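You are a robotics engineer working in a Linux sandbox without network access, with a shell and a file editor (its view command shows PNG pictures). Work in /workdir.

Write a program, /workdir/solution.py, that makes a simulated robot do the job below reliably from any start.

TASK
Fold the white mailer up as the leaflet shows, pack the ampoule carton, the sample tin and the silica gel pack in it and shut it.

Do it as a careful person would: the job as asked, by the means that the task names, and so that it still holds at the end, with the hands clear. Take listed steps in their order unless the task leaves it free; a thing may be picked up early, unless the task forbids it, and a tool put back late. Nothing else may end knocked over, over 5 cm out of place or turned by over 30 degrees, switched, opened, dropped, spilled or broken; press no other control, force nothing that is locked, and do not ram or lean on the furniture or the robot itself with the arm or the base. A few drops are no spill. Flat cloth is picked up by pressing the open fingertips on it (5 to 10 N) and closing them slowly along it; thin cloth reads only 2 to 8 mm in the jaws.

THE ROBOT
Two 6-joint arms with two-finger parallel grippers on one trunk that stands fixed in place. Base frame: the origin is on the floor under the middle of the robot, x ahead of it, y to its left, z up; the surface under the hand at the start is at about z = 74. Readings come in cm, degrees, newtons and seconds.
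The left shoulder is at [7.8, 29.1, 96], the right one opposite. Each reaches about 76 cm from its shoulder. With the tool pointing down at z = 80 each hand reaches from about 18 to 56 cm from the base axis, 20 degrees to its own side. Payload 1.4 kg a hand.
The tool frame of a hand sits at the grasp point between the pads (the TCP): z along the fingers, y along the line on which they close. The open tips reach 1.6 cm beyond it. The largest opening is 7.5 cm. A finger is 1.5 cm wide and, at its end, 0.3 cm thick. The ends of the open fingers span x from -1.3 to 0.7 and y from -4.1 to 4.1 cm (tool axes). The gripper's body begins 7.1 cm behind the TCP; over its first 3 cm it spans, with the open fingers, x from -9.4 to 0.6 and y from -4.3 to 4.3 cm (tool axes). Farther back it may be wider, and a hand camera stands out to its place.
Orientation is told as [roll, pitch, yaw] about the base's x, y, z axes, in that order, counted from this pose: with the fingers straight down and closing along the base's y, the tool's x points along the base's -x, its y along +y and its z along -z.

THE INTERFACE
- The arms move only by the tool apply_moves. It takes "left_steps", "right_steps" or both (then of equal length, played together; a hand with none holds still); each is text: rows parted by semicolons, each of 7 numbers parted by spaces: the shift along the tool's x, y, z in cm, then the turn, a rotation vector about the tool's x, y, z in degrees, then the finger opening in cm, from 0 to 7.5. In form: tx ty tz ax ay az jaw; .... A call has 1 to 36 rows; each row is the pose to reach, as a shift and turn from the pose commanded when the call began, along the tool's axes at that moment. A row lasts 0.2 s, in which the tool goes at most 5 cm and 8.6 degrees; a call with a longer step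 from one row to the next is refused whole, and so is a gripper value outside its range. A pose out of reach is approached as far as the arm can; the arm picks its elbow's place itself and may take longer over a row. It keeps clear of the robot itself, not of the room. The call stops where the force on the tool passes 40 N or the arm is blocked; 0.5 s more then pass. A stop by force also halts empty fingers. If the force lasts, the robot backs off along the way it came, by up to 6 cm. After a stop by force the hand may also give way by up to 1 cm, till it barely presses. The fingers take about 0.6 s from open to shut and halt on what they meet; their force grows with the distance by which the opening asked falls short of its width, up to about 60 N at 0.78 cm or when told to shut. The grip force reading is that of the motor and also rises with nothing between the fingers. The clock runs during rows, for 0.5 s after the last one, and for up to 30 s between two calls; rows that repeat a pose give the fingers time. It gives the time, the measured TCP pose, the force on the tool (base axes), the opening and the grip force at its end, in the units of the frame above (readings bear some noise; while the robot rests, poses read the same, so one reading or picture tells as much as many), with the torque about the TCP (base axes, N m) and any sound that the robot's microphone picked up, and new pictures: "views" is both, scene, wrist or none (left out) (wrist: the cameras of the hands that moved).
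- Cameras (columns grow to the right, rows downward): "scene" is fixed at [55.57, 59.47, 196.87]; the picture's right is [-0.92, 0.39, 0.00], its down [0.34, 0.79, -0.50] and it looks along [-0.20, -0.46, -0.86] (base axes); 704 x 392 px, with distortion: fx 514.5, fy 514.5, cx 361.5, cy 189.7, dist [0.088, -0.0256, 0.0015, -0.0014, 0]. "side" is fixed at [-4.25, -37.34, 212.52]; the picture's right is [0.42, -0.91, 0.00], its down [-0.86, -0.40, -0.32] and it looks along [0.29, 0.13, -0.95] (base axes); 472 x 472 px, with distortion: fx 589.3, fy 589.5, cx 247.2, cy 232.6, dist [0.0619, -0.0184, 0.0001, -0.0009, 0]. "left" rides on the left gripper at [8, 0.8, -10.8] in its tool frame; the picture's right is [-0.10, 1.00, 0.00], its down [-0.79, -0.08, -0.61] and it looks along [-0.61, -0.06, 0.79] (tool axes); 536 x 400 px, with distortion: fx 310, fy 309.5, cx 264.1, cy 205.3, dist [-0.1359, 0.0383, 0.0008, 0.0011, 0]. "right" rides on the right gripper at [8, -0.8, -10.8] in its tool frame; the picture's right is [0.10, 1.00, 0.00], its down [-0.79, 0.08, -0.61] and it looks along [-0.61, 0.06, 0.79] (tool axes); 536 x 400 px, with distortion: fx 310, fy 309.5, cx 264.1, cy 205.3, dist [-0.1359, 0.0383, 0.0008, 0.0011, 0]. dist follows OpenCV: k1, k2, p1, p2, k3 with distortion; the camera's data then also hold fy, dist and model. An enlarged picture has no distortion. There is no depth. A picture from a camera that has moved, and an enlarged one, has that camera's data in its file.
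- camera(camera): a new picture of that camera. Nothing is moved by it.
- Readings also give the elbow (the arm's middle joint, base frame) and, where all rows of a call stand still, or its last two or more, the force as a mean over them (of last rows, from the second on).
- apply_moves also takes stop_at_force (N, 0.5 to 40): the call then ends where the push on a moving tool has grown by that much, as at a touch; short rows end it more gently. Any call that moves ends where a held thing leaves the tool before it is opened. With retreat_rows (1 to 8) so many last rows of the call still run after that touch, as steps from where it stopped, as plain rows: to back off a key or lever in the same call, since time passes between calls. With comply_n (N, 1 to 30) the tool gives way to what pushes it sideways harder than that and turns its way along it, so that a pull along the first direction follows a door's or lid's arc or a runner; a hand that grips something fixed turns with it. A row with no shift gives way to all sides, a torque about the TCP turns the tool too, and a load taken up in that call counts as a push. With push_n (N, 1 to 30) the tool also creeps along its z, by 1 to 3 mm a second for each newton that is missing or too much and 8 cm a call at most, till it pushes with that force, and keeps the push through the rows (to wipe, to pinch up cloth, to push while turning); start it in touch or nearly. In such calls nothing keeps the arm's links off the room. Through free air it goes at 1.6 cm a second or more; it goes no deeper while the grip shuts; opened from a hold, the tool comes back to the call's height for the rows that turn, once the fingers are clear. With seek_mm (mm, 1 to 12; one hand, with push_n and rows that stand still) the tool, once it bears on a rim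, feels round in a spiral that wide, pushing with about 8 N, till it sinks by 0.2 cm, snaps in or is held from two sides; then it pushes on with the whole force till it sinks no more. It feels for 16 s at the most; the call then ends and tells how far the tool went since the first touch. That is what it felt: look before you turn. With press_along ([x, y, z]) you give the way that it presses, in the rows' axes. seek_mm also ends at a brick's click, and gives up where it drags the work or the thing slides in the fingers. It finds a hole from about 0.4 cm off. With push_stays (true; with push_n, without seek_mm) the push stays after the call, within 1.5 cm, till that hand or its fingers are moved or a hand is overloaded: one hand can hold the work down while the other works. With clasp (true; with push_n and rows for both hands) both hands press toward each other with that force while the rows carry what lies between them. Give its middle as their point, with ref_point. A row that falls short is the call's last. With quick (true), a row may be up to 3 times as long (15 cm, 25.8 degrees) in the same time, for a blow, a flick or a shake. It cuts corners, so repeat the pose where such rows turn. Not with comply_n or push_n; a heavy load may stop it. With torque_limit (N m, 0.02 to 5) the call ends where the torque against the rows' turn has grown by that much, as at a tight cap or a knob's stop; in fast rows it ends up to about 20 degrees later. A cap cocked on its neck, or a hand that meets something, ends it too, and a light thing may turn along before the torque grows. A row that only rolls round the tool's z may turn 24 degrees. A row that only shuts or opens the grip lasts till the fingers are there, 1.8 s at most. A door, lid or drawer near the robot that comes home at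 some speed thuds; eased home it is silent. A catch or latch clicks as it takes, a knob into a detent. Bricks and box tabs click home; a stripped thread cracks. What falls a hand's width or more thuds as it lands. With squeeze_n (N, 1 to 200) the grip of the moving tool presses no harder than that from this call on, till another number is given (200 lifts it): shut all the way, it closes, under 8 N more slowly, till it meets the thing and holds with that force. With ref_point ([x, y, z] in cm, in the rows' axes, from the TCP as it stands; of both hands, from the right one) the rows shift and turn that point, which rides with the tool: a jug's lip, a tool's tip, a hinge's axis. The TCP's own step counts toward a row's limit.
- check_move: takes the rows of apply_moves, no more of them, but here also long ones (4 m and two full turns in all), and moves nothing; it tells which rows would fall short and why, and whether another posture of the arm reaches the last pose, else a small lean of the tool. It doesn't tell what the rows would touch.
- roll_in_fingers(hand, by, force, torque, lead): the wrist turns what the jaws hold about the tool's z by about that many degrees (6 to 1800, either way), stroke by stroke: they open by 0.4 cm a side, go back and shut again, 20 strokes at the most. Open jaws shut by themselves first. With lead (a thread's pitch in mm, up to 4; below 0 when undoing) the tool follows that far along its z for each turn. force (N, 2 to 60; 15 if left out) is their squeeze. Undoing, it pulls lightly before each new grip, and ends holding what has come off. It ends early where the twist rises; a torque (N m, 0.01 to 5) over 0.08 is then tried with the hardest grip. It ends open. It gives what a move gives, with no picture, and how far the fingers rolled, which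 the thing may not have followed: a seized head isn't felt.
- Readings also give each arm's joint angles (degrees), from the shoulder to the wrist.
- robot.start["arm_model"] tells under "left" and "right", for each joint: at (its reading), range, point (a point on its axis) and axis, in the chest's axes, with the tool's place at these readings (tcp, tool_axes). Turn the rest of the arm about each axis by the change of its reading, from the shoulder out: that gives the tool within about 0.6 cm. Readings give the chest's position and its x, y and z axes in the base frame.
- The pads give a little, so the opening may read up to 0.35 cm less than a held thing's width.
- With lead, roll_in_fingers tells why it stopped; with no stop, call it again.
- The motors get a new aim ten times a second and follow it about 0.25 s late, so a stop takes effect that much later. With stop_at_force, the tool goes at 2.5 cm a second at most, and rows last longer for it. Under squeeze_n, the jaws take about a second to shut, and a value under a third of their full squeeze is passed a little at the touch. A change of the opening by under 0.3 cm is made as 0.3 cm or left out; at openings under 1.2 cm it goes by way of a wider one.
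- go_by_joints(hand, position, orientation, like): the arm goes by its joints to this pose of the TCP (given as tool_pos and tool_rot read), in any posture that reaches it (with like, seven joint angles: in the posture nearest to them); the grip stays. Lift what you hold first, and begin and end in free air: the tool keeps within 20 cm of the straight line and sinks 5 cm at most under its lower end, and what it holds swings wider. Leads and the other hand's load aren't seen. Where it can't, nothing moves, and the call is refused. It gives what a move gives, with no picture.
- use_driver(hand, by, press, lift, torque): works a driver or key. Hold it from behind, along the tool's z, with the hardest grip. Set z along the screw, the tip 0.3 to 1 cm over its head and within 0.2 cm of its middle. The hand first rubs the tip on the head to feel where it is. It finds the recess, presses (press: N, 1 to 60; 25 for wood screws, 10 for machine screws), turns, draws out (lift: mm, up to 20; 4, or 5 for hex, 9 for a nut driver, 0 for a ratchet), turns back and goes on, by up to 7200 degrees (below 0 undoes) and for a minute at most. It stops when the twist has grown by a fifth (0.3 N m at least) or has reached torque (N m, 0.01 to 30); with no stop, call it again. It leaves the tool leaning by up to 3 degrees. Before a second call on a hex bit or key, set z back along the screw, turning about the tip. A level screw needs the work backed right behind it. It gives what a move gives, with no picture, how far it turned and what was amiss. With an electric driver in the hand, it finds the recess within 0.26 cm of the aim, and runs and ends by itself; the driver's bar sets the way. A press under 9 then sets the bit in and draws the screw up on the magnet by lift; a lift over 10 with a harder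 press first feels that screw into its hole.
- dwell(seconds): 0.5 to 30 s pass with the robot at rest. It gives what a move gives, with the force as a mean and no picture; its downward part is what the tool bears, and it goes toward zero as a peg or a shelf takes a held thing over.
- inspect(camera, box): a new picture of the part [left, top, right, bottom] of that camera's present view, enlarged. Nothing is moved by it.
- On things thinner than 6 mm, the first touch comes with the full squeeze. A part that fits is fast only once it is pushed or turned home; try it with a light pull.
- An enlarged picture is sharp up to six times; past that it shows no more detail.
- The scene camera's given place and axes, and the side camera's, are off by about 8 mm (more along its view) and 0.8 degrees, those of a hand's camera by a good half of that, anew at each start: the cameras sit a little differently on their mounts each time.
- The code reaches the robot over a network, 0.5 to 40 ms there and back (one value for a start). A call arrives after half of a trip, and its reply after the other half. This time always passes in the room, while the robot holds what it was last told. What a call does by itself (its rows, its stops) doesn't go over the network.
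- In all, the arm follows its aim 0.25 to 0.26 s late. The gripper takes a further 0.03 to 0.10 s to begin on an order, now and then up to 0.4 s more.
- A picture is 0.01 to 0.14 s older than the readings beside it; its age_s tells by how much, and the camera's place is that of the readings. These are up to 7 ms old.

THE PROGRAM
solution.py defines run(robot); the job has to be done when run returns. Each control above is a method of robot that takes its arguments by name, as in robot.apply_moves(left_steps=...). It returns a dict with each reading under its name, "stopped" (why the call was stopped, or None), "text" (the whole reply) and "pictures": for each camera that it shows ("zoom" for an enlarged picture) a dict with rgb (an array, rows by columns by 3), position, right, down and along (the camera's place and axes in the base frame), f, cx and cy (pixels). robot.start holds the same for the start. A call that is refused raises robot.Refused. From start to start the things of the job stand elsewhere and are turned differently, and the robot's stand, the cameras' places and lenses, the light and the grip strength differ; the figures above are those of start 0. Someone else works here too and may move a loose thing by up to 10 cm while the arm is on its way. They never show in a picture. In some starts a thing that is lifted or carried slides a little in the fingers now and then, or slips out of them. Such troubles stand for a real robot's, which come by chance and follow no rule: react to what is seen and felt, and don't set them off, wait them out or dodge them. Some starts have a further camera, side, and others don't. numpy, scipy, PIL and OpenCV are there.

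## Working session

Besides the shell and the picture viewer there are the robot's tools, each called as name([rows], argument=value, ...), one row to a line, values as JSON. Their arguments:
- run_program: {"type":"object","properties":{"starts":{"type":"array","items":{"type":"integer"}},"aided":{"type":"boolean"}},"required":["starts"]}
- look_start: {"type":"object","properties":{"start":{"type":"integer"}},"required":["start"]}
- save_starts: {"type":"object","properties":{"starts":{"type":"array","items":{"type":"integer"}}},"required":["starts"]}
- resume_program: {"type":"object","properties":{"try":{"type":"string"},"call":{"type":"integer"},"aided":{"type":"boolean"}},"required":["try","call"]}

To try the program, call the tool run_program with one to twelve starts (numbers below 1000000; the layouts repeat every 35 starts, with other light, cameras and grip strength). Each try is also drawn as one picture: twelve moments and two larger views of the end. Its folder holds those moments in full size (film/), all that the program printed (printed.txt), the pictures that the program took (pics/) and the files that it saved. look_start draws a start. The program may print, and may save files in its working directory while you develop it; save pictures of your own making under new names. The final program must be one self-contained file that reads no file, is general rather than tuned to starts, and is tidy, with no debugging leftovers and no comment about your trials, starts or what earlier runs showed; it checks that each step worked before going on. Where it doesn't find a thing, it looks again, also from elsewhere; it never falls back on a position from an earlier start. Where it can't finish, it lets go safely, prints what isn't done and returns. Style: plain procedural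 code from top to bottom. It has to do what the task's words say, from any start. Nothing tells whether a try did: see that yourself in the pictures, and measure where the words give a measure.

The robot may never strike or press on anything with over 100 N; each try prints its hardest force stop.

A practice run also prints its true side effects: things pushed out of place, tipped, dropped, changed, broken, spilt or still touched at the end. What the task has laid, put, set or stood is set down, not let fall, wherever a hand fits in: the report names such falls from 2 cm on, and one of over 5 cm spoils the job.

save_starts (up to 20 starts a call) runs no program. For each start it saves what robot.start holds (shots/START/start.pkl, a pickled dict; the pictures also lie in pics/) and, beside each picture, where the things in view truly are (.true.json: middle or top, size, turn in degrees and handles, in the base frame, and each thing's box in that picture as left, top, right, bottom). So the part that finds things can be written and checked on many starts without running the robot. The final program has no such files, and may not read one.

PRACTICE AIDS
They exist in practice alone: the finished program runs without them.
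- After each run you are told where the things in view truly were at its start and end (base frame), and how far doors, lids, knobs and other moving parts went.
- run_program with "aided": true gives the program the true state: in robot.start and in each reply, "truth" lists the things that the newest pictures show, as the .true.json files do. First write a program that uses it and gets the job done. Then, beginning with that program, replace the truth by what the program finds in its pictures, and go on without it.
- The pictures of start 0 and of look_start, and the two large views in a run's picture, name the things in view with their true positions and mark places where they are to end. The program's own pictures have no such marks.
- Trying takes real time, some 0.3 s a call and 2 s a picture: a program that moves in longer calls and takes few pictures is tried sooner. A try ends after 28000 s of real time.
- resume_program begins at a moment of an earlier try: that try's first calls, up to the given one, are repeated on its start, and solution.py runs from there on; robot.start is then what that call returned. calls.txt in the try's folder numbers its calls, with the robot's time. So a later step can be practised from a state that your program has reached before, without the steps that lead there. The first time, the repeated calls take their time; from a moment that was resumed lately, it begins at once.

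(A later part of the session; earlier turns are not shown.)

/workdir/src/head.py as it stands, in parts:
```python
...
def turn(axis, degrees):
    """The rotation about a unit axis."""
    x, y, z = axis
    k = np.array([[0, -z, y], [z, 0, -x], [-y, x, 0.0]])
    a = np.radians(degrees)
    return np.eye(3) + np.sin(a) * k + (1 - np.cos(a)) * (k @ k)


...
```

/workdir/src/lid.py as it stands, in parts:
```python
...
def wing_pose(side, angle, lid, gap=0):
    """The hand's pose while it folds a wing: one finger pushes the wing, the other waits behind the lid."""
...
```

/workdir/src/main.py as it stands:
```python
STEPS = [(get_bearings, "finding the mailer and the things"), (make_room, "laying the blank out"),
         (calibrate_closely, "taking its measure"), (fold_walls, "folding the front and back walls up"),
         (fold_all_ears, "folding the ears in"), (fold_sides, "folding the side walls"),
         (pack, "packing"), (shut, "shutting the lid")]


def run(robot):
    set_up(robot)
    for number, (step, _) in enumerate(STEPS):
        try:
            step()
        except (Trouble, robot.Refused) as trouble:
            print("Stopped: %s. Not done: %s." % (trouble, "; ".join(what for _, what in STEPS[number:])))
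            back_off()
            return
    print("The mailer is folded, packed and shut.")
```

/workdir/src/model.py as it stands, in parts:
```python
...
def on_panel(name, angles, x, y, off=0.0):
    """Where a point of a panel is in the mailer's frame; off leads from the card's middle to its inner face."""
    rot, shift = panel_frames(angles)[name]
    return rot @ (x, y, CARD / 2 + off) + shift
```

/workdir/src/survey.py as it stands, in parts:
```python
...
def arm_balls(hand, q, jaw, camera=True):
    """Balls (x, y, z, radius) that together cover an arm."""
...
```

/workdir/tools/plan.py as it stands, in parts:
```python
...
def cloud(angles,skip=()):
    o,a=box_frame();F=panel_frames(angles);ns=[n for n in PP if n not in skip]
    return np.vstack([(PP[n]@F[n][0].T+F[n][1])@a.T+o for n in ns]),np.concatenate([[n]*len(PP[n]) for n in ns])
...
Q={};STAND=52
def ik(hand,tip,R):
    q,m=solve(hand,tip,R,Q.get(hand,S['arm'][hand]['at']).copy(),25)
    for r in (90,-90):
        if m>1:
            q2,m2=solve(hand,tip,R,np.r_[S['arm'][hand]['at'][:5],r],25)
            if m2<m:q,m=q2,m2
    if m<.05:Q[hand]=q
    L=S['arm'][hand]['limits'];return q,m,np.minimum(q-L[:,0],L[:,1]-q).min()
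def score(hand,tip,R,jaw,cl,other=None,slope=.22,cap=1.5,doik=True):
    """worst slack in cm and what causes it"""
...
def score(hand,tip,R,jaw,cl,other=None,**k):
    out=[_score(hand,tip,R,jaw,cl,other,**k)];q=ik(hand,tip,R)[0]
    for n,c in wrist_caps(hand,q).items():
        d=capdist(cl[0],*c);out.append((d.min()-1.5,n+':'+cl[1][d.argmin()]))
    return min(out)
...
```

```bash
cd /workdir && cat src/survey.py src/table.py
```

```text
# ---------------------------------------------------------------- finding the mailer's place and creases
NAMES = list(PANELS)
GRID = 20  # cells per cm in the map of the flat blank


def lineage(name):
    return [name] + lineage(PANELS[name][0]) if name else []


def make_map():
    """For each cell of the flat blank the number of its panel, or -1."""
    cells = np.full((64 * GRID, 64 * GRID), -1, np.int16)
    for number, panel in enumerate(PANELS.values()):
        cv2.fillPoly(cells, [np.round(((np.array(panel[3]) + 32) * GRID - 0.5) * 8).astype(np.int32)], number, shift=3)
    return cells


def panel_at(points):
    cell = np.clip((points[..., :2] + 32) * GRID, 0, 64 * GRID - 1).astype(int)
    return PANEL_MAP[cell[..., 1], cell[..., 0]]


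def make_rims():
    """Points on the panels' rims: panel number, place on the flat blank, way off the panel, whether it is a cut edge."""
    rims = []
    for number, (name, panel) in enumerate(PANELS.items()):
        corners = np.array(panel[3])
        for a, b in zip(corners, np.roll(corners, -1, 0)):
            count = max(1, int(np.linalg.norm(b - a) / 0.45))
            out = unit([b[1] - a[1], a[0] - b[0]])
            for p in a + np.outer((np.arange(count) + 0.5) / count, b - a):
                way = out if panel_at(p - 0.15 * out) == number else -out
                other = panel_at(p + 0.15 * way)
                joined = other >= 0 and (NAMES[other] == panel[0] or PANELS[NAMES[other]][0] == name)
                if not (abs(p[0]) > 22.8 and 1.9 < abs(p[1]) < 4.4):
                    rims.append((number, (*p, CARD / 2), (*way, 0), not joined))
    rims += [(0, (8.75 * sx + 0.24 * e, sy * y, CARD / 2), (-e, 0, 0), True)
             for sx in (1, -1) for sy in (1, -1) for y in (2.3, 2.8, 3.4, 4.0) for e in (1, -1)]
    return [np.array(column) for column in zip(*rims)]


PANEL_MAP = make_map()
RIM_PANEL, RIM_POINT, RIM_OUT, RIM_CUT = make_rims()
MOVES = np.array([[crease in lineage(name) for name in NAMES] for crease in NAMES])  # which panels a crease carries


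def arm_balls(hand, q, jaw, camera=True):
    """Balls (x, y, z, radius) that together cover an arm."""
    p, rot, points, _ = true_chain(hand, q)
    tool = lambda *v: p + rot @ v
    wrist = tool(-4.4, 0, -16.6)
    motor = wrist + 7 * unit(points[4] - wrist)
    links = [(points[1], points[2], 6, 6), (points[2], points[3], 7, 5), (points[3], motor, 4.5, 4.5),
             (motor, wrist, 4, 4), (wrist, tool(-4.4, 0, -10), 4, 4.5)]
    for s in (1, -1):
        links += [(tool(0, s * (jaw / 2 + 0.2), 1.2), tool(-2.6, s * (jaw / 2 + 0.8), -5), 0.8, 3.3),
                  (tool(-1.5, 3 * s, -7.5), tool(-7.5, 3 * s, -7.5), 2.3, 2.3)]
    if camera:
        links += [(tool(0, 0, -13), tool(8, 0, -12.3), 1.2, 1.2), (tool(8, 0, -12.3), tool(9, 0, -13), 2.2, 2.2)]
    return np.vstack([np.linspace([*a, ra], [*b, rb], 2 + int(2 * np.linalg.norm(b - a) / min(ra, rb)))
                      for a, b, ra, rb in links])


def prepare(shot):
    """Add to a shot how white each pixel is, from 0 (as brown as the table) to 1 (card), and where the arms hide things."""
    image = cv2.GaussianBlur(shot["rgb"].astype(np.float32), (0, 0), 0.8) + 6
    shot["tint"], shot["light"] = np.log(image[..., 2] / image[..., 0]), image[..., 0].copy()
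    shot["white"] = (shot["tint"] - S["tints"].get(shot["name"], 0)) / 0.42
    shot["pose"] = camera_pose(shot)
    hidden = np.zeros(image.shape[:2], np.uint8)
    for hand, (q, jaw) in shot["arms"].items():
        balls = arm_balls(hand, q, jaw, hand != shot["name"])
        local = (balls[:, :3] - shot["pose"][0]) @ shot["pose"][1]
        for pixel, (x, y, z), radius in zip(project(shot, balls[:, :3])[0], local, balls[:, 3]):
            if z > radius and x * x + y * y < 3 * z * z:
                cv2.circle(hidden, np.round(pixel).astype(int).tolist(), int(radius * shot["f"][0] / z), 1, -1)
    shot["hidden"] = hidden
    return shot


def placed_panels(box, angles):
    """The rotations and shifts that take each panel from the flat blank to the base frame."""
    origin, axes = box_frame(box)
    frames = panel_frames(angles)
    return np.array([axes @ frames[n][0] for n in NAMES]), np.array([origin + axes @ frames[n][1] for n in NAMES])


def card_along(eye, points, rots, shifts):
    """For rays from the eye through the points: how far before (below 0) or behind them card is first met."""
    way = points - eye
    start, local = np.einsum("kji,kj->ki", rots, eye - shifts), np.einsum("kji,nj->kni", rots, way)
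    t = (CARD / 2 - start[:, 2:]) / (local[..., 2] + 1e-9)
    met = (t > 0) & (panel_at(start[:, None] + t[..., None] * local) == np.arange(len(rots))[:, None])
    return (np.where(met, t, 9).min(0) - 1) * np.linalg.norm(way, axis=1)


def rims_in(shot, pose, rots, shifts, chosen):
    """The chosen rim points at which white should turn to brown in a picture.

    Gives their numbers, places, pixels, outward directions in the picture and outward pixels per cm of movement."""
    covered = [NAMES.index(name) for name in S["locked"] if "ear" in name]
    number = np.nonzero(chosen & ~np.isin(RIM_PANEL, covered))[0]
    rot, cut = rots[RIM_PANEL[number]], RIM_CUT[number]
    points = np.einsum("nij,nj->ni", rot, RIM_POINT[number]) + shifts[RIM_PANEL[number]]
    out, view = np.einsum("nij,nj->ni", rot, RIM_OUT[number]), unit(pose[0] - points)
    facing = (rot[:, :, 2] * view).sum(1)
    points += rot[:, :, 2] * (np.sign(facing) * CARD / 2)[:, None] + out * np.where(cut, 0, 0.08)[:, None]
    pixels, inside = project(shot, points, pose)
    across = unit(cross(cross(out, rot[:, :, 2]), view) + 1e-9)
    across *= np.sign((across * out).sum(1, keepdims=True))
    keep = inside & (np.abs(facing) > 0.1)
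    keep[keep] = shot["hidden"][pixels[keep, 1].astype(int), pixels[keep, 0].astype(int)] == 0
    keep[keep] = card_along(pose[0], points[keep] - 0.15 * across[keep], rots, shifts) > -0.3
    table_behind = points[:, 2] - TABLE < 35 * view[:, 2]
    keep[keep] = ((cut & ((out * view).sum(1) > 0.3))[keep]
                  | table_behind[keep] & (card_along(pose[0], points[keep] + 0.4 * across[keep], rots, shifts) > 50))
    number, points, pixels, across, along = (v[keep] for v in (number, points, pixels, across, cross(out, rot[:, :, 2])))
    tangent = unit(project(shot, points + 0.01 * along, pose)[0] - pixels + 1e-12)
    moved = (project(shot, points + 0.01 * across, pose)[0] - pixels) / 0.01
    outward = unit(moved - tangent * (moved * tangent).sum(1, keepdims=True) + 1e-12)
    return number, points, pixels, outward, across * (moved * outward).sum(1, keepdims=True)


def edge_profiles(shot, pixels, outward, radius):
    """How clearly white turns to brown, from 0 to 1, at each whole pixel from -radius to radius along the outward way."""
    line = sample(shot["white"], pixels[:, None] + np.arange(-radius - 1.5, radius + 2)[None, :, None] * outward[:, None])
    drop = np.minimum(line[:, :-3], 1.1) - np.maximum(line[:, 3:], -0.1)
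    return np.clip(drop - 0.1, 0, None) / (drop.clip(0.1) + 0.25) * np.clip(3 * line[:, :-3] - 0.4, 0, 1)


def search_place(shots, box, angles, chosen, reach):
    """The best place for the mailer within reach cm of box, judged by the chosen rim points."""
    rots, shifts = placed_panels(box, angles)
    steps = np.linspace(-reach, reach, 17)
    tries = np.stack(np.meshgrid(steps, steps, 4 * steps), -1).reshape(-1, 3)
    score = -((tries / (reach, reach, 4 * reach)) ** 2).sum(1)
    for shot in shots:
        _, points, pixels, outward, gain = (v[::2] for v in rims_in(shot, shot["pose"], rots, shifts, chosen))
        if len(points):
            scale = np.median(np.linalg.norm(gain, axis=1))
            radius, slack = int(2 * reach * scale) + 2, max(1, int(reach / 12 * scale + 0.5))
            profiles = cv2.dilate(edge_profiles(shot, pixels, outward, radius).astype(np.float32), np.ones((1, 2 * slack + 1)))
            profiles[:, [0, -1]] = 0
            spin = np.radians((cross(Z, points - box_frame(box)[0]) * gain).sum(1))
            moved = np.clip(np.c_[gain[:, :2], spin] @ tries.T + radius + 0.5, 0, 2 * radius).astype(int)
            score += np.take_along_axis(profiles, moved, 1).sum(0)
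    return box + tries[score.argmax()]


def search_crease(shots, box, angles, name, low, high, unsettled=()):
    """Angles of one crease and how well each fits the pictures."""
    chosen = ~MOVES[[NAMES.index(other) for other in unsettled]].any(0)[RIM_PANEL]
    tries, scores = np.arange(low, high + 0.1, 2.5), []
    for angle in tries:
        rots, shifts = placed_panels(box, {**angles, name: angle})
        score = 0
        for shot in shots:
            number, _, pixels, outward, gain = rims_in(shot, shot["pose"], rots, shifts, chosen)
            moving = MOVES[NAMES.index(name)][RIM_PANEL[number]]
            apart = pixels[moving, None] - pixels[~moving]
            scale = np.linalg.norm(gain[moving], axis=1, keepdims=True)
            same_edge = ((np.abs((apart * outward[~moving]).sum(2)) < 2.5 + 0.15 * scale)
                         & (np.linalg.norm(apart, axis=2) < 3 + 0.4 * scale) & (outward[moving] @ outward[~moving].T > 0.8))
            fresh = ~moving
            fresh[moving] = ~same_edge.any(1)
            pixels, outward, gain = pixels[fresh], outward[fresh], gain[fresh]
            profiles = edge_profiles(shot, pixels, outward, 6)
            profiles *= np.abs(np.arange(-6, 7)) <= 1 + 0.15 * np.linalg.norm(gain, axis=1, keepdims=True)
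            bare = sample(shot["white"], pixels - 5 * outward) < 0.25
            score += (profiles.max(1) - 0.12 - 0.3 * bare).sum() * (1 if shot["name"] in HANDS else 0.5)
        scores.append(score)
    return tries, np.array(scores)


def refine(shots, box, angles, doubt):
    """Fit the place and all creases closely. doubt tells how far each crease may be from its angle.

    Gives the place, the angles, and how many rim points of each panel were found and were in view."""
    count = 3 + len(NAMES)
    spread = np.r_[1, 1, 4, [doubt.get(name, 1.5) for name in NAMES]]
    for shot in shots:
        spread = np.r_[spread, np.repeat((0.1, 0.4) if shot["name"] in HANDS else (0.04, 0.01), 3) * (1 + shot.get("load", 0) / 8)]
    spread[3], change = 1e-3, np.zeros(len(spread))
    for tolerance in (0.35, 0.25, 0.15, 0.1):
        now = {name: angles.get(name, 0) + change[3 + i] for i, name in enumerate(NAMES)}
        rots, shifts = placed_panels(box + change[:3], now)
        hinges = np.einsum("kij,kj->ki", rots, [(*panel[1], CARD / 2) for panel in PANELS.values()]) + shifts
        axes = np.einsum("kij,kj->ki", rots, [(*panel[2], 0) for panel in PANELS.values()])
        rows, offsets, panels, seen = [], [], [], []
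        for i, shot in enumerate(shots):
            own = slice(count + 6 * i, count + 6 * i + 6)
            pose = nudged(shot["pose"], change[own])
            number, points, pixels, outward, gain = rims_in(shot, pose, rots, shifts, RIM_PANEL >= 0)
            scale = np.linalg.norm(gain, axis=1, keepdims=True)
            profiles = edge_profiles(shot, pixels, outward, 16)
            best = (profiles * np.exp(-0.5 * (np.arange(-15.9, 17) / (1 + 2 * tolerance * scale)) ** 2)).argmax(1)
            around = np.clip(best[:, None] + np.arange(-2, 3), 0, 32)
            mass = np.take_along_axis(profiles, around, 1) ** 2 + 1e-9
            clear = mass[:, 2] > 0.06
            gain, jac = gain / scale, np.zeros((len(points), len(spread)))
            jac[:, :2], jac[:, 2] = gain[:, :2], np.radians((cross(Z, points - box_frame(box)[0]) * gain).sum(1))
            jac[:, 3:count] = (np.radians((cross(axes[:, None], points - hinges[:, None]) * gain).sum(2))
                               * MOVES[:, RIM_PANEL[number]]).T
            jac[:, own] = np.c_[-gain, -np.radians(cross(points - pose[0], gain))]
            rows.append(jac[clear])
            offsets.append((((mass * around).sum(1) / mass.sum(1) - 16) / scale[:, 0])[clear])
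            panels.append(RIM_PANEL[number][clear])
            seen.append(RIM_PANEL[number])
        jac, offsets, panels, seen = np.vstack(rows), *map(np.concatenate, (offsets, panels, seen))
        step = np.zeros(len(spread))
        for _ in range(5):
            weight = 1 / (1 + ((offsets - jac @ step) / tolerance) ** 2) ** 2 / 0.25 ** 2
            normal = jac.T @ (jac * weight[:, None]) + np.diag(1 / spread ** 2)
            step = np.linalg.solve(normal, jac.T @ (weight * offsets) - change / spread ** 2)
        change += step
    found = np.bincount(panels[np.abs(offsets - jac @ step) < 0.15], minlength=len(NAMES))
    return dict(box=box + change[:3], angles={name: angles.get(name, 0) + change[3 + i] for i, name in enumerate(NAMES)},
                found=dict(zip(NAMES, found)), seen=dict(zip(NAMES, np.bincount(seen, minlength=len(NAMES)))),
                spread=np.sqrt(np.diag(np.linalg.inv(normal)))[:3])


def fit_mailer(shots, box, angles, ranges, reach=1.5):
    """Find the mailer near box. ranges holds (low, high) for the creases that may have moved far from their angles."""
    angles = dict(angles)
    steady = ~MOVES[[NAMES.index(name) for name in ranges]].any(0)[RIM_PANEL]
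    while reach > 0.5:
        box = search_place(shots, box, angles, steady, reach)
        reach *= 0.35
    order = sorted(ranges, key=NAMES.index)
    for i, name in enumerate(order):
        tries, scores = search_crease(shots, box, angles, name, *ranges[name], order[i + 1:])
        angles[name] = tries[(scores - np.minimum(np.abs(tries - angles[name]) / 6, 4)).argmax()]
    return refine(shots, box, angles, {name: 0.3 if name in S["locked"] else 5 if abs(angles[name]) > 3 else 1 for name in NAMES})


def zoom_on(points, margin=3.0):
    """An enlarged picture of these points from the scene camera."""
    scene = S["scene"]
    pixels = project(scene, points, camera_pose(scene))[0]
    margin *= scene["f"][0] / np.linalg.norm(points[0] - scene["pose"][0])
    size = np.array(scene["rgb"].shape[1::-1])
    low = np.clip(pixels.min(0) - margin, 0, size - 30)
    return look("scene", [*low, *np.clip(pixels.max(0) + margin, low + 30, size)])


def survey(ranges=None):
    """Bring S["box"] and S["angles"] up to date.

    ranges holds (least, likely, most) for each crease that may have moved far."""
    angles = {**S["angles"], **{name: likely for name, (_, likely, _) in (ranges or {}).items()}, **S["locked"]}
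    ranges = {name: (low, high) for name, (low, _, high) in (ranges or {}).items() if name not in S["locked"]}
    shots = [look(hand) for hand in HANDS]
    for reach in (1.5, 5, 12):
        rots, shifts = placed_panels(S["box"], angles)
        rim = np.einsum("nij,nj->ni", rots[RIM_PANEL], RIM_POINT) + shifts[RIM_PANEL]
        views = shots + [zoom_on(rim, reach + 1)]
        fit = fit_mailer(views, S["box"], angles, ranges, reach)
        found, seen = sum(fit["found"].values()), sum(fit["seen"].values())
        if found > max(60, 0.4 * seen) and (fit["spread"] < (0.35, 0.35, 1.8)).all():
            S.update(box=fit["box"], angles=fit["angles"], fit=fit)
            return
    raise Trouble("the mailer is not where it was and cannot be made out")
# ---------------------------------------------------------------- what lies on the table
CELL = 0.5
CORNER = np.array([10.0, -66.0])
CELLS = CORNER + CELL * np.dstack(np.mgrid[:160, :264])
MIDDLE = (np.abs(CELLS - (45, 0)) < (15, 35)).all(2)


def from_above(shot, image, points):
    """The image's values at points on or over the table; NaN where the shot does not show them."""
    pixels, inside = project(shot, points)
    pixels = pixels.astype(np.float32)
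    values = cv2.remap(image, pixels, None, cv2.INTER_LINEAR)
    values[~inside | (cv2.remap(shot["hidden"], pixels, None, cv2.INTER_NEAREST) > 0)] = np.nan
    return values


def at_height(points, height):
    return np.concatenate([points, np.full((*points.shape[:-1], 1), TABLE + height)], -1)


def table_tone(shot):
    """The tint and the brightness that the bare table has in a shot."""
    tint, light = (from_above(shot, shot[key], at_height(CELLS, 0))[MIDDLE] for key in ("tint", "light"))
    bright = light > 0.6 * np.nanpercentile(light, 75)
    bare = bright & (tint < np.percentile(tint[bright], 15) + 0.12)
    return np.median(tint[bare]), np.median(light[bare])


def blank_mask(heading, margin=0):
    """The flat blank's cells around the middle of its base."""
    points = CELL * np.dstack(np.mgrid[-72:73, -72:73]) @ turn(Z, heading)[:2, :2]
    mask = cv2.morphologyEx((panel_at(points) >= 0).astype(np.uint8), cv2.MORPH_CLOSE, np.ones((3, 3)))
    return distance_to(mask) <= margin


def distance_to(mask):
    return CELL * cv2.distanceTransform((mask == 0).astype(np.uint8), cv2.DIST_L2, 5)


def blank_scores(shot, headings):
    """How well the flat blank fits a shot, for each heading and each cell."""
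    white = np.nan_to_num(1 - 2 * np.clip(np.abs(from_above(shot, shot["white"], at_height(CELLS, CARD)) - 1), 0, 1))
    return np.array([cv2.filter2D(white, -1, (2.5 * blank_mask(heading) - 1.5 * blank_mask(heading, 3)).astype(np.float32),
                                  borderType=cv2.BORDER_CONSTANT) for heading in headings])


def best_place(scores, headings):
    k, i, j = np.unravel_index(scores.argmax(), scores.shape)
    return np.r_[CELLS[i, j], headings[k]]


def find_blank(shots):
    """Roughly where the flat blank lies, however it is turned."""
    headings, total = np.arange(-180, 180, 6), 0
    for shot in shots:
        total = total + maximum_filter(blank_scores(shot, headings), (3, 13, 13), mode=("wrap", "nearest", "nearest"))
    return best_place(uniform_filter(total, (3, 9, 9), mode=("wrap", "nearest", "nearest")), headings)


def seeming_place(shot):
    """Where the blank seems to lie in a shot whose camera may be several cm and degrees off."""
    headings = S["box"][2] + np.arange(-10, 11, 2)
    scores = blank_scores(shot, headings)
    scores[:, np.abs(CELLS - S["box"][:2]).max(2) > 7] = -np.inf
    return best_place(scores, headings)


def map_table(shots):
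    """Find the table's edges and what stands in the way of the blank and the hands."""
    brown = lit = 0
    for shot in shots:
        white, light = (from_above(shot, shot[key], at_height(CELLS, 0)) for key in ("white", "light"))
        light /= table_tone(shot)[1]
        brown = brown + ((white < 0.3) & (light > 0.3))
        lit = lit + ((np.abs(white + 0.1) < 0.45) & (light > 0.7))
    lit = cv2.morphologyEx((lit > 0).astype(np.uint8), cv2.MORPH_OPEN, np.ones((4, 4)))
    rows, columns = np.nonzero(lit.sum(1) * CELL > 15)[0], np.nonzero(lit.sum(0) * CELL > 12)[0]
    S["edges"] = CELLS[[rows[0], rows[-1]], [columns[0], columns[-1]]]
    covered = (brown == 0) & ~drawn(blank_mask(S["box"][2], 1), S["box"]) & on_table(CELLS, 0)
    covered = cv2.morphologyEx(covered.astype(np.uint8), cv2.MORPH_OPEN, np.ones((15, 15)))
    beyond = (CELLS[..., 0] > S["edges"][1, 0] + 1) | (CELLS[..., 1] < S["edges"][0, 1] - 3)
    S["room"] = distance_to((covered > 0) | beyond)


def on_table(points, margin):
    return ((points >= S["edges"][0] + margin) & (points <= S["edges"][1] - margin)).all(-1)


def drawn(mask, place):
    """The table's cells that a mask covers when its middle is at place."""
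    offset = (place[:2] - CORNER) / CELL - np.array(mask.shape) // 2
    return cv2.warpAffine(mask.astype(np.uint8), np.array([[1, 0, offset[1]], [0, 1, offset[0]]]), CELLS.shape[1::-1]) > 0


def value_at(cells, points):
    i, j = np.moveaxis(np.clip((points[..., :2] - CORNER) / CELL + 0.5, 0, np.array(cells.shape) - 1).astype(int), -1, 0)
    return cells[i, j]


# The things to pack: length, width, and between which values of whiteness their own colour lies.
THINGS = {"carton": (7.0, 4.2, 2.0, 20), "gel pack": (5.0, 3.2, -20, -1.2), "tin": (4.6, 4.6, 0.45, 2.5)}
THICK = 1.7


def outside_of(name, place, points):
    """How far points lie outside the footprint of a thing."""
    local = (points[..., :2] - place[:2]) @ turn(Z, place[2])[:2, :2]
    if name == "tin":
        return np.linalg.norm(local, axis=-1) - THINGS[name][0] / 2
    over = np.abs(local) - np.array(THINGS[name][:2]) / 2
    return np.linalg.norm(over.clip(0), axis=-1) + over.max(-1).clip(None, 0)


def patch_of(middle, reach, cell):
    count = int(reach / cell)
    return np.asarray(middle)[:2] + cell * np.dstack(np.mgrid[-count:count + 1, -count:count + 1])


def match_thing(name, shots, cells, headings):
    """The place among cells at which a thing's colour and footprint fit the shots best, and how well (up to 1)."""
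    solid = own = seen = 0
    for shot in shots:
        foot, top = (from_above(shot, shot["white"], at_height(cells, height)) for height in (0, THICK))
        foot = top if name == "tin" else foot  # its bright side mirrors the table
        shown = np.isfinite(foot + top)
        solid = solid + (np.minimum(np.abs(foot + 0.1), np.abs(top + 0.1)) > 0.45)
        own = own + shown * (top > THINGS[name][2]) * (top < THINGS[name][3])
        seen = seen + shown
    solid, own = (np.float32(count / np.maximum(seen, 1)) for count in (solid, own))

    def mean(values, mask):
        return cv2.filter2D(values, -1, np.float32(mask / mask.sum()), borderType=cv2.BORDER_CONSTANT)

    scores, around = [], patch_of((0, 0), 5.5, cells[1, 0, 0] - cells[0, 0, 0])
    for heading in headings:
        out = outside_of(name, (0, 0, heading), around)
        contrast = mean(solid, out < 0) - mean(np.where(seen > 0, solid, np.float32(0.6)), (out > 0) & (out < 1.2))
        scores.append(contrast * (mean(own, out < 0) * contrast.clip(0) if name == "tin" else (5 * mean(own, out < 0)).clip(0, 1)))
    scores = np.array(scores) * on_table(cells, 0) * (value_at(S["room"], cells) > 0)
    for other, place in S["things"].items():
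        if other != name:
            scores *= outside_of(other, place, cells) > 1
    k, i, j = np.unravel_index(scores.argmax(), scores.shape)
    return np.r_[cells[i, j], headings[k]], scores.max()


def find_thing(name, shots):
    """Bring a thing's place in S["things"] up to date. Gives whether the shots show it."""
    place, _ = match_thing(name, shots, CELLS, np.arange(0, 1 if name == "tin" else 180, 15))
    headings = place[2] + (np.zeros(1) if name == "tin" else np.arange(-21, 22, 1.5))
    place, fit = match_thing(name, shots, patch_of(place, 7, 0.1), headings)
    if fit > 0.4:
        S["things"][name] = place
    return fit > 0.4
```

```bash
cd /workdir && cat exp/r2.py; cat tmp/s2.py; cat tools/plan.py; cat tools/tr.sh; cat build.py
```

```text
def follow(hand, path, step):
    lead = np.zeros(3)
    for tip, rot, jaw, push in path:
        for _ in range(3):
            move({hand: [(tip + lead, rot, jaw, push)]}, step=step)
            lag = (tip - tip_pose(hand)[0]) * (1, 1, 0)
            T=truth();e=true_box(T)+S['boxoff']-S['box']
            print(B(tip).round(1),'R',B(tip_pose('right')[0]).round(1),(force('right')@box_frame()[1]).round(),'L',B(tip_pose('left')[0]).round(1)[1],(to_vector(tip_pose('left')[1]@L0.T)@box_frame()[1]).round(),round(e[2]),[round(T[k]['now']) for k in('back wall','lid','tuck flap') if k in T],round(lead@V(0,1,0),1))
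            lead = np.clip(lead + 0.8 * lag, -3, 3)
            if np.linalg.norm(lag) < 0.5:
                break
def run(robot):
    global L0
    restore(robot);S['jaw']['left']=0;L0=tip_pose('left')[1]
    def at(tuck, newtons, wider=0):
        return astride(0.9 * newtons * np.cos(np.radians(tuck)), tuck, 4.4, wider, newtons, np.interp(tuck, [30, 110], [45, 25]))
    p, rot = at(0, 0)[:2]
    swing("right", p + V(10, 1.5, -1), rot, 0)
    move({"right": [(p + V(6, 1.5, 1), rot, 0), (p + V(0, 1.5, 0), rot, 0)]}, step=1.5)
    look('scene',[300,60,460,200]);look('right');look('left');robot.camera(camera='scene')
    knots = ((0, 0), (12, 6), (30, 8), (45, 8), (60, 8), (75, 8, 1), (90, 8, 1.5), (102, 7, 1.5), (112, 6, 1.2))
    follow('right',[at(*k) for k in knots]+[astride(0, tuck, 4.2) for tuck in (118, 126)],0.6)
    survey({"tuck": (20, 121, 135)})
exec(open('/workdir/tools/plan.py').read())
def ev(lean,x,box):
    S['box']=np.array(box);out=[];other=wing_pose(-1,162,-1)[:2]+(0,);Q['right']=np.array([40,40,80,40,90,30.])
    for t in (0,30,60,80,95,110):
        A={'back':90,'lid':0,'front':90,'wing L':172,'wing R':92,'tuck':t}
        for s in 'LR':A.update({'wall '+s:90,'top '+s:82,'inner '+s:97,'front ear '+s:90,'back ear '+s:90})
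        R=turn(V(1,0,0),t)@att(180,lean);p=W(*on_panel('tuck',A,x,25.2))
        s=score('right',p,R,.25,cloud(A,skip=('tuck',)),other,doik=False);q,m,_=ik('right',p,R);b=arm_balls('right',q,0);b=b[np.linalg.norm(b[:,:3]-p,axis=1)<32]
        out.append('%.1f(%s) %d,%d,%d s%.0f'%(*s,q[3],q[4],q[5],np.maximum(b[:,0]-b[:,3]-14.8,b[:,2]-b[:,3]-85).min()))
    return ' | '.join(out)
for lean,x in ((25,1),(35,1),(45,0),(55,-1)):
    for box in ((35,0,-92.),(35,3,-92.)):print(lean,x,box[:2],ev(lean,x,box))
exec(open('/workdir/tools/env.py').read());exec(open('/workdir/tools/shape.py').read())
from scipy.optimize import minimize
load('/workdir/runs/024_start5/s1.pkl');S['error']={h:ERROR_MEAN.copy() for h in HANDS};S['box']=np.array([38.5,0,-90.])
def _pts(poly,g=.8):
    P=np.array(poly,float);o=[]
    for a,b in zip(P,np.roll(P,-1,0)):
        n=max(1,int(np.linalg.norm(b-a)/.5));o+=list(a+np.outer(np.arange(n)/n,b-a))
    for x in np.arange(P[:,0].min()+.4,P[:,0].max(),g):
        for y in np.arange(P[:,1].min()+.4,P[:,1].max(),g):
            if cv2.pointPolygonTest(P.astype('f4'),(x,y),False)>0:o.append([x,y])
    return np.c_[np.array(o),np.full(len(o),CARD/2)]
PP={n:_pts(p[3]) for n,p in PANELS.items()}
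def cloud(angles,skip=()):
    o,a=box_frame();F=panel_frames(angles);ns=[n for n in PP if n not in skip]
    return np.vstack([(PP[n]@F[n][0].T+F[n][1])@a.T+o for n in ns]),np.concatenate([[n]*len(PP[n]) for n in ns])
_H={}
def hulls(jaw):
    jaw=round(jaw,1)
    if jaw not in _H:
        P=hand_pieces(jaw);P['wrist']=boxpts((-8.4,-.4),(-4,4),(-15,-27))
        _H[jaw]={n:(v-TIP,np.unique(ConvexHull(v-TIP).equations.round(4),axis=0)) for n,v in P.items()}
    return _H[jaw]
def verts(tip,R,jaw): return np.vstack([v for v,_ in hulls(jaw).values()])@R.T+tip
def handcloud(tip,R,jaw):
    o=[]
    for v,_ in hulls(jaw).values():
        i,j=np.triu_indices(len(v),1);k=slice(None,None,1+len(i)//60);o+=[v,(v[i[k]]+v[j[k]])/2]
    return np.vstack(o)@R.T+tip
Q={};STAND=52
def ik(hand,tip,R):
    q,m=solve(hand,tip,R,Q.get(hand,S['arm'][hand]['at']).copy(),25)
    for r in (90,-90):
        if m>1:
            q2,m2=solve(hand,tip,R,np.r_[S['arm'][hand]['at'][:5],r],25)
            if m2<m:q,m=q2,m2
    if m<.05:Q[hand]=q
    L=S['arm'][hand]['limits'];return q,m,np.minimum(q-L[:,0],L[:,1]-q).min()
def score(hand,tip,R,jaw,cl,other=None,slope=.22,cap=1.5,doik=True):
    """worst slack in cm and what causes it"""
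    pts,names=cl;loc=(pts-tip)@R;near=np.abs(loc+[0,0,12]).max(1)<17;loc=loc[near];nm=names[near];out=[(3,'free')]
    d=np.minimum(np.linalg.norm(loc-[0,jaw/2,0],axis=1),np.linalg.norm(loc+[0,jaw/2,0],axis=1))
    keep=d>2;loc,nm,d=loc[keep],nm[keep],d[keep];need=np.minimum(slope*(d-1.5),cap)
    if len(loc):
        for n,(v,E) in hulls(jaw).items():
            s=((loc@E[:,:3].T+E[:,3]).max(1)-.12-need)*cap/np.maximum(need,.5);i=s.argmin();out.append((s[i],n+':'+nm[i]))
    Vv=verts(tip,R,jaw);far=np.linalg.norm(Vv-tip,axis=1)>7
    out.append(((Vv[far,2]-TABLE-1.5).min(),'table'));low=Vv[:,2]<93
    if low.any():out.append((Vv[low,0].min()-17,'shelf'))
    Hc=handcloud(tip,R,jaw);Hc=Hc[(Hc[:,2]<104)];out.append((np.maximum(Hc[:,1]+7,STAND+.25*(Hc[:,2]-74)-Hc[:,0]).min(),'stand'))
    if other is not None:
        lo=(handcloud(*other)-tip)@R
        out.append((min((lo@E[:,:3].T+E[:,3]).max(1).min() for v,E in hulls(jaw).values())-2,'other'))
        out.append((np.linalg.norm(tip+R@[-4.8,0,-17]-other[0]-other[1]@[-4.8,0,-17])-17.5,'wrists'))
    if doik:
        q,m,mg=ik(hand,tip,R);out.append(((mg-10)/6-3*m,'ik'))
    return min(out)
def search(hand,frames,starts,n=1,show=2,**k):
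    """frames: (tip or f(R)->tip, jaw, cloud, other); attitudes: n keyframes, linear between"""
    T=np.linspace(0,n-1,len(frames));res=[]
    def atts(v):
        v=v.reshape(n,3);return [[np.interp(t,range(n),v[:,i]) for i in range(3)] for t in T]
    def ev(v):
        return [score(hand,f[0](att(*a)) if callable(f[0]) else f[0],att(*a),*f[1:],**k) for f,a in zip(frames,atts(v))]
    def cost(v):
        s=np.array([e[0] for e in ev(v)]);return np.log(np.exp(-3*np.minimum(s,1.5)).sum())/3+.002*np.abs(np.diff(v.reshape(n,3),axis=0)).sum()
    for s in starts:
        v=np.array(s,float).ravel();v=np.tile(v,n) if len(v)==3 else v
        r=minimize(cost,v,method='Nelder-Mead',options=dict(initial_simplex=np.vstack([v,v+14*np.eye(len(v))]),maxfev=90*n,xatol=1,fatol=.02));res.append((r.fun,r.x))
    for f,v in sorted(res,key=lambda r:r[0])[:show]:print('%.2f'%f,v.reshape(n,3).round().tolist(),' '.join('%.1f(%s)'%e for e in ev(v)))
def check(hand,frames,A,**k):
    print(' '.join('%.1f(%s)'%score(hand,f[0],att(*a),*f[1:],**k) for f,a in zip(frames,A)))
def jam(hand,p,R,n):
    q,m,mg=ik(hand,p,R);pts,ax=chain(hand,q)[2:];J=cross(ax,(p-pts)/100).T;C=J@np.diag(1/STIFFNESS)@J.T*100;K=np.linalg.inv(C)
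    return 'Kzx/Kxx %.2f  Kxx %.1f  Czx/Cxx %.2f Cxx %.2f ik %.1f %.0f'%(-Z@K@n/(n@K@n),n@K@n,Z@C@n/(n@C@n),n@C@n,m,mg)
def wrist(p,R): return p+R@[-4.8,0,-17]
def wrist_caps(hand,q):
    """capsules (a,b,r) of the wrist motor, wrist link and forearm"""
    tp,tr,pts,ax=true_chain(hand,q);c=tp+tr@[-4.4,0,-16.63];o=unit(pts[4]-c)
    return {'j5':(c+2*o,c+7.3*o,3.3),'j4':(c+5*o,pts[3],3.6),'fore':(pts[3],pts[2],4.2)}
def capdist(P,a,b,r):
    t=np.clip((P-a)@(b-a)/((b-a)@(b-a)),0,1);return np.linalg.norm(P-a-t[:,None]*(b-a),axis=1)-r
_score=score
def score(hand,tip,R,jaw,cl,other=None,**k):
    out=[_score(hand,tip,R,jaw,cl,other,**k)];q=ik(hand,tip,R)[0]
    for n,c in wrist_caps(hand,q).items():
        d=capdist(cl[0],*c);out.append((d.min()-1.5,n+':'+cl[1][d.argmin()]))
    return min(out)
def dists(hand,tip,R,jaw,cl):
    loc=(cl[0]-tip)@R;o={}
    for n,(v,E) in hulls(jaw).items():
        if n!='wrist':o[n]=(loc@E[:,:3].T+E[:,3]).max(1)
    for n,c in wrist_caps(hand,ik(hand,tip,R)[0]).items():o[n]=capdist(cl[0],*c)
    return o
def cma(cost,x0,sig,n=600,lam=16,seed=0):
    rng=np.random.default_rng(seed);m=np.array(x0,float);d=len(m);C=np.diag(np.array(sig,float)**2);mu=lam//3
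    w=np.log(mu+.5)-np.log(np.arange(1,mu+1));w/=w.sum();best=(cost(m),m.copy())
    for g in range(n//lam):
        Xs=rng.multivariate_normal(m,C,lam);f=np.array([cost(x) for x in Xs]);o=f.argsort()
        if f[o[0]]<best[0]:best=(f[o[0]],Xs[o[0]].copy())
        Dv=Xs[o[:mu]]-m;m=m+w@Dv;C=.85*C+.15*(Dv.T*w)@Dv
    f=cost(m);return min(best,(f,m),key=lambda b:b[0])
def softmin(s): return np.log(np.exp(-3*np.minimum(s,1.5)).sum())/3
#!/bin/bash
# tr.sh RUN t0 t1
awk -v a=$2 -v b=$3 '$1>=a && $1<=b' /workdir/runs/$1/trace.txt
import sys,pickle,base64
# build.py exp/file.py [state.pkl]   or   build.py final
parts=open('src/ORDER').read().split()
txt='\n\n'.join(open(f'src/{p}.py').read() for p in parts)
if sys.argv[1]=='final': txt+='\n\n'+open('src/main.py').read()
else:
    txt+='\n\n'+open('exp/common.py').read()+open('exp/mech.py').read()
    if len(sys.argv)>2:
        txt+='\nSTATE=%r\ndef restore(robot):\n    import base64\n    S.update(pickle.loads(base64.b64decode(STATE)));S.update(robot=robot,reply=robot.start);S.setdefault("meant",{})\n'%base64.b64encode(open(sys.argv[2],'rb').read())
    if len(sys.argv)>3:
        d=pickle.load(open(sys.argv[3],'rb'))
        txt+='    S.update(box=np.array(%r),angles=%r,meant={})\n    for h in HANDS:take_up_aim(h)\n'%([float(v) for v in d['box']],{k:float(v) for k,v in d['ang'].items()})
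    txt+='\n\n'+open(sys.argv[1]).read()
open('solution.py','w').write(txt)
compile(txt,'solution.py','exec')
```

```bash
cd /workdir && cat tools/margin.py; cat tools/env.py; ls runs | tail -12
```

```text
exec(open('/workdir/tools/reach.py').read())
G={};SH={};_send=send
def send(rows,**k):
    f=sys._getframe(1);ismove=f.f_code.co_name=='move'
    while f.f_code.co_name in('move','swing','shift','set_jaw','press','let_up'):f=f.f_back
    who='%s:%d'%(f.f_code.co_name,f.f_lineno)
    for h,P in rows.items():
        q=Q[h].copy();L=S['arm'][h]['limits']
        for p,rot,_j in (P[::-1] if ismove else P[-1:]):
            for _ in range(3):
                now,nr,pts,ax=chain(h,q);jac=np.vstack([cross(ax,now-pts).T,20*ax.T]);miss=np.r_[p-now,np.radians(20*to_vector(rot@nr.T))]
                q=q+np.degrees(np.linalg.solve(jac.T@jac+.05*np.eye(6),jac.T@miss))
            mg=np.minimum(q-L[:,0],L[:,1]-q);mg[2]-=15;j=mg.argmin();key=who+h[0]
            b=arm_balls(h,q,_j);sh=np.maximum(b[:,0]-b[:,3]-14.8,b[:,2]-b[:,3]-85)[b[:,0]>12];sh=sh[np.linalg.norm(b[b[:,0]>12,:3]-p,axis=1)<26].min()
            if sh<SH.get(key,9):SH[key]=sh
            if mg[j]<G.get(key,(99,))[0]:G[key]=(mg[j],j+1,q[j])
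    return _send(rows,**k)
def rep(t):print(t,' '.join('%s=J%d@%.0f'%(k,j,v) for k,(m,j,v) in G.items() if m<4),'|',' '.join('%s~%.1f'%kv for kv in SH.items() if kv[1]<1));G.clear();SH.clear()
def later(x,y,a):
    begin((x,y,a));G.clear();SH.clear();S['angles'].update({'wing L':28,'back':87,'lid':-33,'back ear L':-38,'back ear R':-42,'front':86,'front ear L':-33,'front ear R':-33});fold_all_ears();fold_sides();rep((x,y,a))
def audit(x,y,a,lid=True):
    begin((x,y,a));G.clear();SH.clear();B0=S['box'].copy();A=S['angles'];S['edges']=np.array([[20,-55],[78,55.]])
    lift_wing();A['wing L']=28;S['box']=B0+(.2,0,-2);take_stock();crease_front();A['front']=16;take_stock();S['box']=B0+(.8,-.7,-6);fold_back();A.update({'back':87,'lid':-33,'back ear L':-33,'back ear R':-42});take_stock()
    S['box']=B0+(.8,-1.1,-9);fold_front();A.update({'front':86,'front ear L':-33,'front ear R':-33});S['box']=B0+(1.9,-1,-14);take_stock()
    rep((x,y,a))
if sys.argv[0].endswith('margin.py'):
    for b in eval(sys.argv[2]):globals()[sys.argv[1]](*b)
import sys,pickle
sys.path.insert(0,'/workdir')
parts=open('/workdir/src/ORDER').read().split()
exec('\n\n'.join(open(f'/workdir/src/{p}.py').read() for p in parts)+'\n'+open('/workdir/exp/common.py').read()+open('/workdir/exp/mech.py').read())
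def load(path='/workdir/runs/010_start5/s1.pkl'):
    S.update(pickle.load(open(path,'rb')))
099_start20
100_start5
100_start8
101_start5
102_start105
102_start106
102_start107
103_start105
103_start107
104_start107
105_start107
106_start105
```

```bash
cd /workdir && cat > tmp/s2.py <<'E'
exec(open('/workdir/tools/plan.py').read())
print(S['arm']['right']['limits'])
def ev(hd,lean,x,y,box,wing=92):
    S['box']=np.array(box);out=[];other=wing_pose(-1,162,-1)[:2]+(0,);Q['right']=np.array([40,40,80,40,90,30.])
    for t in (0,40,80,95,110):
        A={'back':90,'lid':0,'front':90,'wing L':172,'wing R':wing,'tuck':t}
        for s in 'LR':A.update({'wall '+s:90,'top '+s:82,'inner '+s:97,'front ear '+s:90,'back ear '+s:90})
        R=turn(V(1,0,0),t)@att(hd,lean);p=W(*on_panel('tuck',A,x,y))
        s=score('right',p,R,.25,cloud(A,skip=('tuck',)),other,doik=False);q,m,_=ik('right',p,R);b=arm_balls('right',q,0);b=b[np.linalg.norm(b[:,:3]-p,axis=1)<32]
        out.append('%.1f(%s) %d,%d,%d m%.1f s%.0f'%(s[0],s[1][:12],q[3],q[4],q[5],m,np.maximum(b[:,0]-b[:,3]-14.8,b[:,2]-b[:,3]-85).min()))
    return ' | '.join(out)
for hd,lean,x,y in ((180,45,2,25.6),(180,55,3,25.6),(180,65,4,25.8),(180,75,4,26),(0,-50,3,27),(0,-60,4,27.5),(0,-70,5,28)):
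    for box in ((35,0,-92.),(39,0,-92.),(39,0,-105.),(39,0,-80.)):print(hd,lean,box,ev(hd,lean,x,y,box))
E
python3 tmp/s2.py
```

```text
[[-148.  173.]
 [ -88.  118.]
 [   2.  175.]
 [ -88.   88.]
 [   2.  178.]
 [-118.  118.]]
180 45 (35, 0, -92.0) 3.0(free) 39,51,-51 m0.0 s21 | 2.2(g1:wing R) -10,75,-59 m0.0 s13 | -4.8(shelf) -83,93,-82 m0.0 s6 | -4.0(shelf) -86,95,-91 m0.8 s5 | -4.2(shelf) -86,94,-101 m1.6 s5
180 45 (39, 0, -92.0) 3.0(free) 44,50,-54 m0.0 s25 | 2.2(g1:wing R) -9,72,-61 m0.0 s16 | -0.8(shelf) -79,87,-83 m0.0 s6 | -1.0(g1:wing R) -86,89,-92 m0.7 s4 | -1.8(g1:wing R) -86,86,-102 m1.5 s4
180 45 (39, 0, -105.0) 3.0(free) 31,57,-39 m0.0 s23 | 2.2(g1:wing R) -12,87,-51 m0.0 s15 | -3.7(shelf) -78,108,-80 m0.0 s6 | -3.0(shelf) -86,111,-90 m0.6 s4 | -3.1(shelf) -86,111,-99 m1.4 s3
180 45 (39, 0, -80.0) 3.0(free) 61,46,-68 m0.0 s25 | 2.2(g1:wing R) -3,59,-72 m0.0 s17 | -0.3(g1:wing R) -77,69,-85 m0.0 s6 | -1.0(g1:wing R) -86,68,-94 m0.6 s4 | -1.8(g1:wing R) -86,63,-106 m1.4 s5
180 55 (35, 0, -92.0) 3.0(free) 28,41,-51 m0.0 s20 | 1.9(g1:wing R) -19,61,-61 m0.0 s13 | -2.1(shelf) -86,74,-83 m0.1 s6 | -2.7(g1:wing R) -86,74,-95 m0.8 s5 | -3.2(g1:wing R) -86,69,-108 m1.5 s5
180 55 (39, 0, -92.0) 3.0(free) 33,40,-54 m0.0 s24 | 1.9(g1:wing R) -17,57,-63 m0.0 s15 | -1.0(g1:wing R) -83,69,-83 m0.0 s6 | -2.7(g1:wing R) -86,69,-95 m0.6 s5 | -3.2(g1:wing R) -86,63,-108 m1.3 s4
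180 55 (39, 0, -105.0) 3.0(free) 16,48,-37 m0.0 s22 | 1.9(g1:wing R) -23,74,-53 m0.0 s14 | -2.3(shelf) -85,91,-81 m0.0 s6 | -2.7(g1:wing R) -86,92,-92 m0.7 s5 | -3.2(g1:wing R) -86,90,-104 m1.4 s4
180 55 (39, 0, -80.0) 3.0(free) 55,36,-71 m0.0 s25 | 1.9(g1:wing R) -7,45,-74 m0.0 s18 | -1.0(g1:wing R) -78,51,-86 m0.0 s6 | -2.7(g1:wing R) -86,49,-97 m0.5 s6 | -3.2(g1:wing R) -86,43,-110 m1.1 s6
180 65 (35, 0, -92.0) 2.9(f-1:lid) 16,31,-49 m0.0 s20 | 2.0(g1:wing R) -29,45,-62 m0.0 s13 | -0.9(g1:wing R) -86,55,-84 m0.1 s6 | -2.6(g1:wing R) -86,53,-99 m0.7 s5 | -3.2(g1:wing R) -86,47,-114 m1.2 s4
180 65 (39, 0, -92.0) 2.9(f-1:lid) 21,30,-52 m0.0 s22 | 2.0(g1:wing R) -26,43,-64 m0.0 s16 | -0.9(g1:wing R) -85,51,-84 m0.0 s5 | -2.6(g1:wing R) -86,50,-98 m0.5 s5 | -3.2(g1:wing R) -86,44,-113 m1.0 s5
180 65 (39, 0, -105.0) 2.9(f-1:lid) 0,39,-33 m0.0 s20 | 2.0(g1:wing R) -35,60,-54 m0.0 s13 | -0.9(g1:wing R) -86,73,-82 m0.1 s6 | -2.6(g1:wing R) -86,72,-95 m0.7 s5 | -3.2(g1:wing R) -86,68,-110 m1.2 s4
180 65 (39, 0, -80.0) 2.9(f-1:lid) 51,25,-74 m0.0 s23 | 2.0(g1:wing R) -10,30,-77 m0.0 s17 | -0.9(g1:wing R) -77,34,-87 m0.0 s7 | -2.6(g1:wing R) -86,33,-98 m0.3 s7 | -3.2(g1:wing R) -86,28,-113 m0.8 s8
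180 75 (35, 0, -92.0) 3.0(free) -4,22,-39 m0.0 s18 | 1.4(g1:wing R) -42,33,-59 m0.0 s13 | -1.2(g1:wing R) -86,39,-85 m0.1 s5 | -2.8(g1:wing R) -86,37,-101 m0.5 s5 | -3.5(g1:wing R) -86,33,-116 m0.9 s4
180 75 (39, 0, -92.0) 3.0(free) 1,21,-42 m0.0 s19 | 1.4(g1:wing R) -38,30,-60 m0.0 s13 | -1.2(g1:wing R) -85,36,-83 m0.0 s7 | -2.8(g1:wing R) -86,35,-99 m0.3 s6 | -3.5(g1:wing R) -86,31,-115 m0.7 s7
180 75 (39, 0, -105.0) 3.0(free) -22,32,-24 m0.0 s17 | 1.4(g1:wing R) -50,47,-51 m0.0 s12 | -1.2(g1:wing R) -86,56,-83 m0.2 s5 | -2.8(g1:wing R) -86,54,-98 m0.6 s5 | -3.5(g1:wing R) -86,50,-114 m0.9 s4
180 75 (39, 0, -80.0) 3.0(free) 43,15,-73 m0.0 s22 | 1.4(g1:wing R) -14,18,-77 m0.0 s16 | -1.2(g1:wing R) -75,20,-87 m0.0 s9 | -2.8(g1:wing R) -86,20,-97 m0.2 s8 | -3.5(g1:wing R) -86,18,-113 m0.5 s9
0 -50 (35, 0, -92.0) 2.0(f-1:lid) 31,43,116 m0.1 s20 | 0.9(g-1:wing R) -21,57,111 m0.0 s14 | -1.0(g-1:wing R) -86,66,94 m0.0 s5 | -2.3(g-1:wing R) -86,64,82 m0.7 s5 | -3.2(g-1:wing R) -86,59,69 m1.3 s5
0 -50 (39, 0, -92.0) 2.0(f-1:lid) 35,42,115 m0.0 s21 | 0.9(g-1:wing R) -18,55,109 m0.0 s15 | -1.0(g-1:wing R) -81,63,94 m0.0 s6 | -2.3(g-1:wing R) -86,61,83 m0.5 s6 | -3.2(g-1:wing R) -86,56,70 m1.1 s7
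0 -50 (39, 0, -105.0) 2.0(f-1:lid) 33,44,116 m0.8 s21 | 0.9(g-1:wing R) -23,67,116 m0.3 s14 | -1.0(g-1:wing R) -86,83,96 m0.0 s5 | -2.3(g-1:wing R) -86,82,84 m0.7 s5 | -3.2(g-1:wing R) -86,77,71 m1.3 s5
0 -50 (39, 0, -80.0) 2.0(f-1:lid) 56,40,98 m0.0 s22 | 0.9(g-1:wing R) -5,44,97 m0.0 s16 | -1.0(g-1:wing R) -73,47,91 m0.0 s9 | -2.3(g-1:wing R) -86,45,84 m0.3 s9 | -3.2(g-1:wing R) -86,41,72 m0.9 s9
0 -60 (35, 0, -92.0) 2.0(f-1:lid) 22,32,116 m0.1 s18 | 1.2(f-1:wing R) -29,43,110 m0.0 s13 | -0.8(g-1:wing R) -86,49,94 m0.0 s5 | -1.9(g-1:wing R) -86,47,80 m0.5 s5 | -3.4(g-1:wing R) -86,44,67 m1.0 s6
0 -60 (39, 0, -92.0) 2.0(f-1:lid) 26,32,115 m0.0 s19 | 1.2(f-1:wing R) -25,41,108 m0.0 s13 | -0.8(g-1:wing R) -80,47,94 m0.0 s8 | -1.9(g-1:wing R) -86,46,82 m0.4 s8 | -3.4(g-1:wing R) -86,42,69 m0.8 s8
0 -60 (39, 0, -105.0) 2.0(f-1:lid) 25,35,116 m0.8 s20 | 1.2(f-1:wing R) -33,55,116 m0.2 s13 | -0.8(g-1:wing R) -86,65,95 m0.1 s5 | -1.9(g-1:wing R) -86,64,82 m0.6 s5 | -3.4(g-1:wing R) -86,60,68 m1.1 s5
0 -60 (39, 0, -80.0) 2.0(f-1:lid) 54,30,94 m0.0 s21 | 1.2(f-1:wing R) -6,31,94 m0.0 s16 | -0.8(g-1:wing R) -70,33,90 m0.0 s11 | -1.9(g-1:wing R) -86,32,85 m0.2 s10 | -3.4(g-1:wing R) -86,29,73 m0.7 s10
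0 -70 (35, 0, -92.0) 2.2(f-1:lid) 15,22,116 m0.2 s17 | 1.4(f-1:wing R) -38,30,111 m0.0 s11 | -0.1(f-1:wing R) -86,34,94 m0.0 s6 | -1.3(f-1:wing R) -86,33,80 m0.4 s6 | -2.5(g-1:wing R) -86,31,66 m0.7 s7
0 -70 (39, 0, -92.0) 2.2(f-1:lid) 18,22,116 m0.1 s18 | 1.4(f-1:wing R) -33,29,109 m0.0 s12 | -0.1(f-1:wing R) -79,33,94 m0.0 s9 | -1.3(f-1:wing R) -86,32,83 m0.2 s9 | -2.5(g-1:wing R) -86,30,69 m0.5 s9
0 -70 (39, 0, -105.0) 2.2(f-1:lid) 17,26,116 m0.9 s17 | 1.4(f-1:wing R) -42,42,116 m0.3 s11 | -0.1(f-1:wing R) -86,49,95 m0.1 s6 | -1.3(f-1:wing R) -86,48,80 m0.4 s6 | -2.5(g-1:wing R) -86,46,66 m0.8 s6
0 -70 (39, 0, -80.0) 2.2(f-1:lid) 53,19,90 m0.0 s19 | 1.4(f-1:wing R) -4,20,90 m0.0 s16 | -0.1(f-1:wing R) -66,20,90 m0.0 s12 | -1.3(f-1:wing R) -86,20,88 m0.0 s11 | -2.5(g-1:wing R) -86,18,74 m0.4 s11
```

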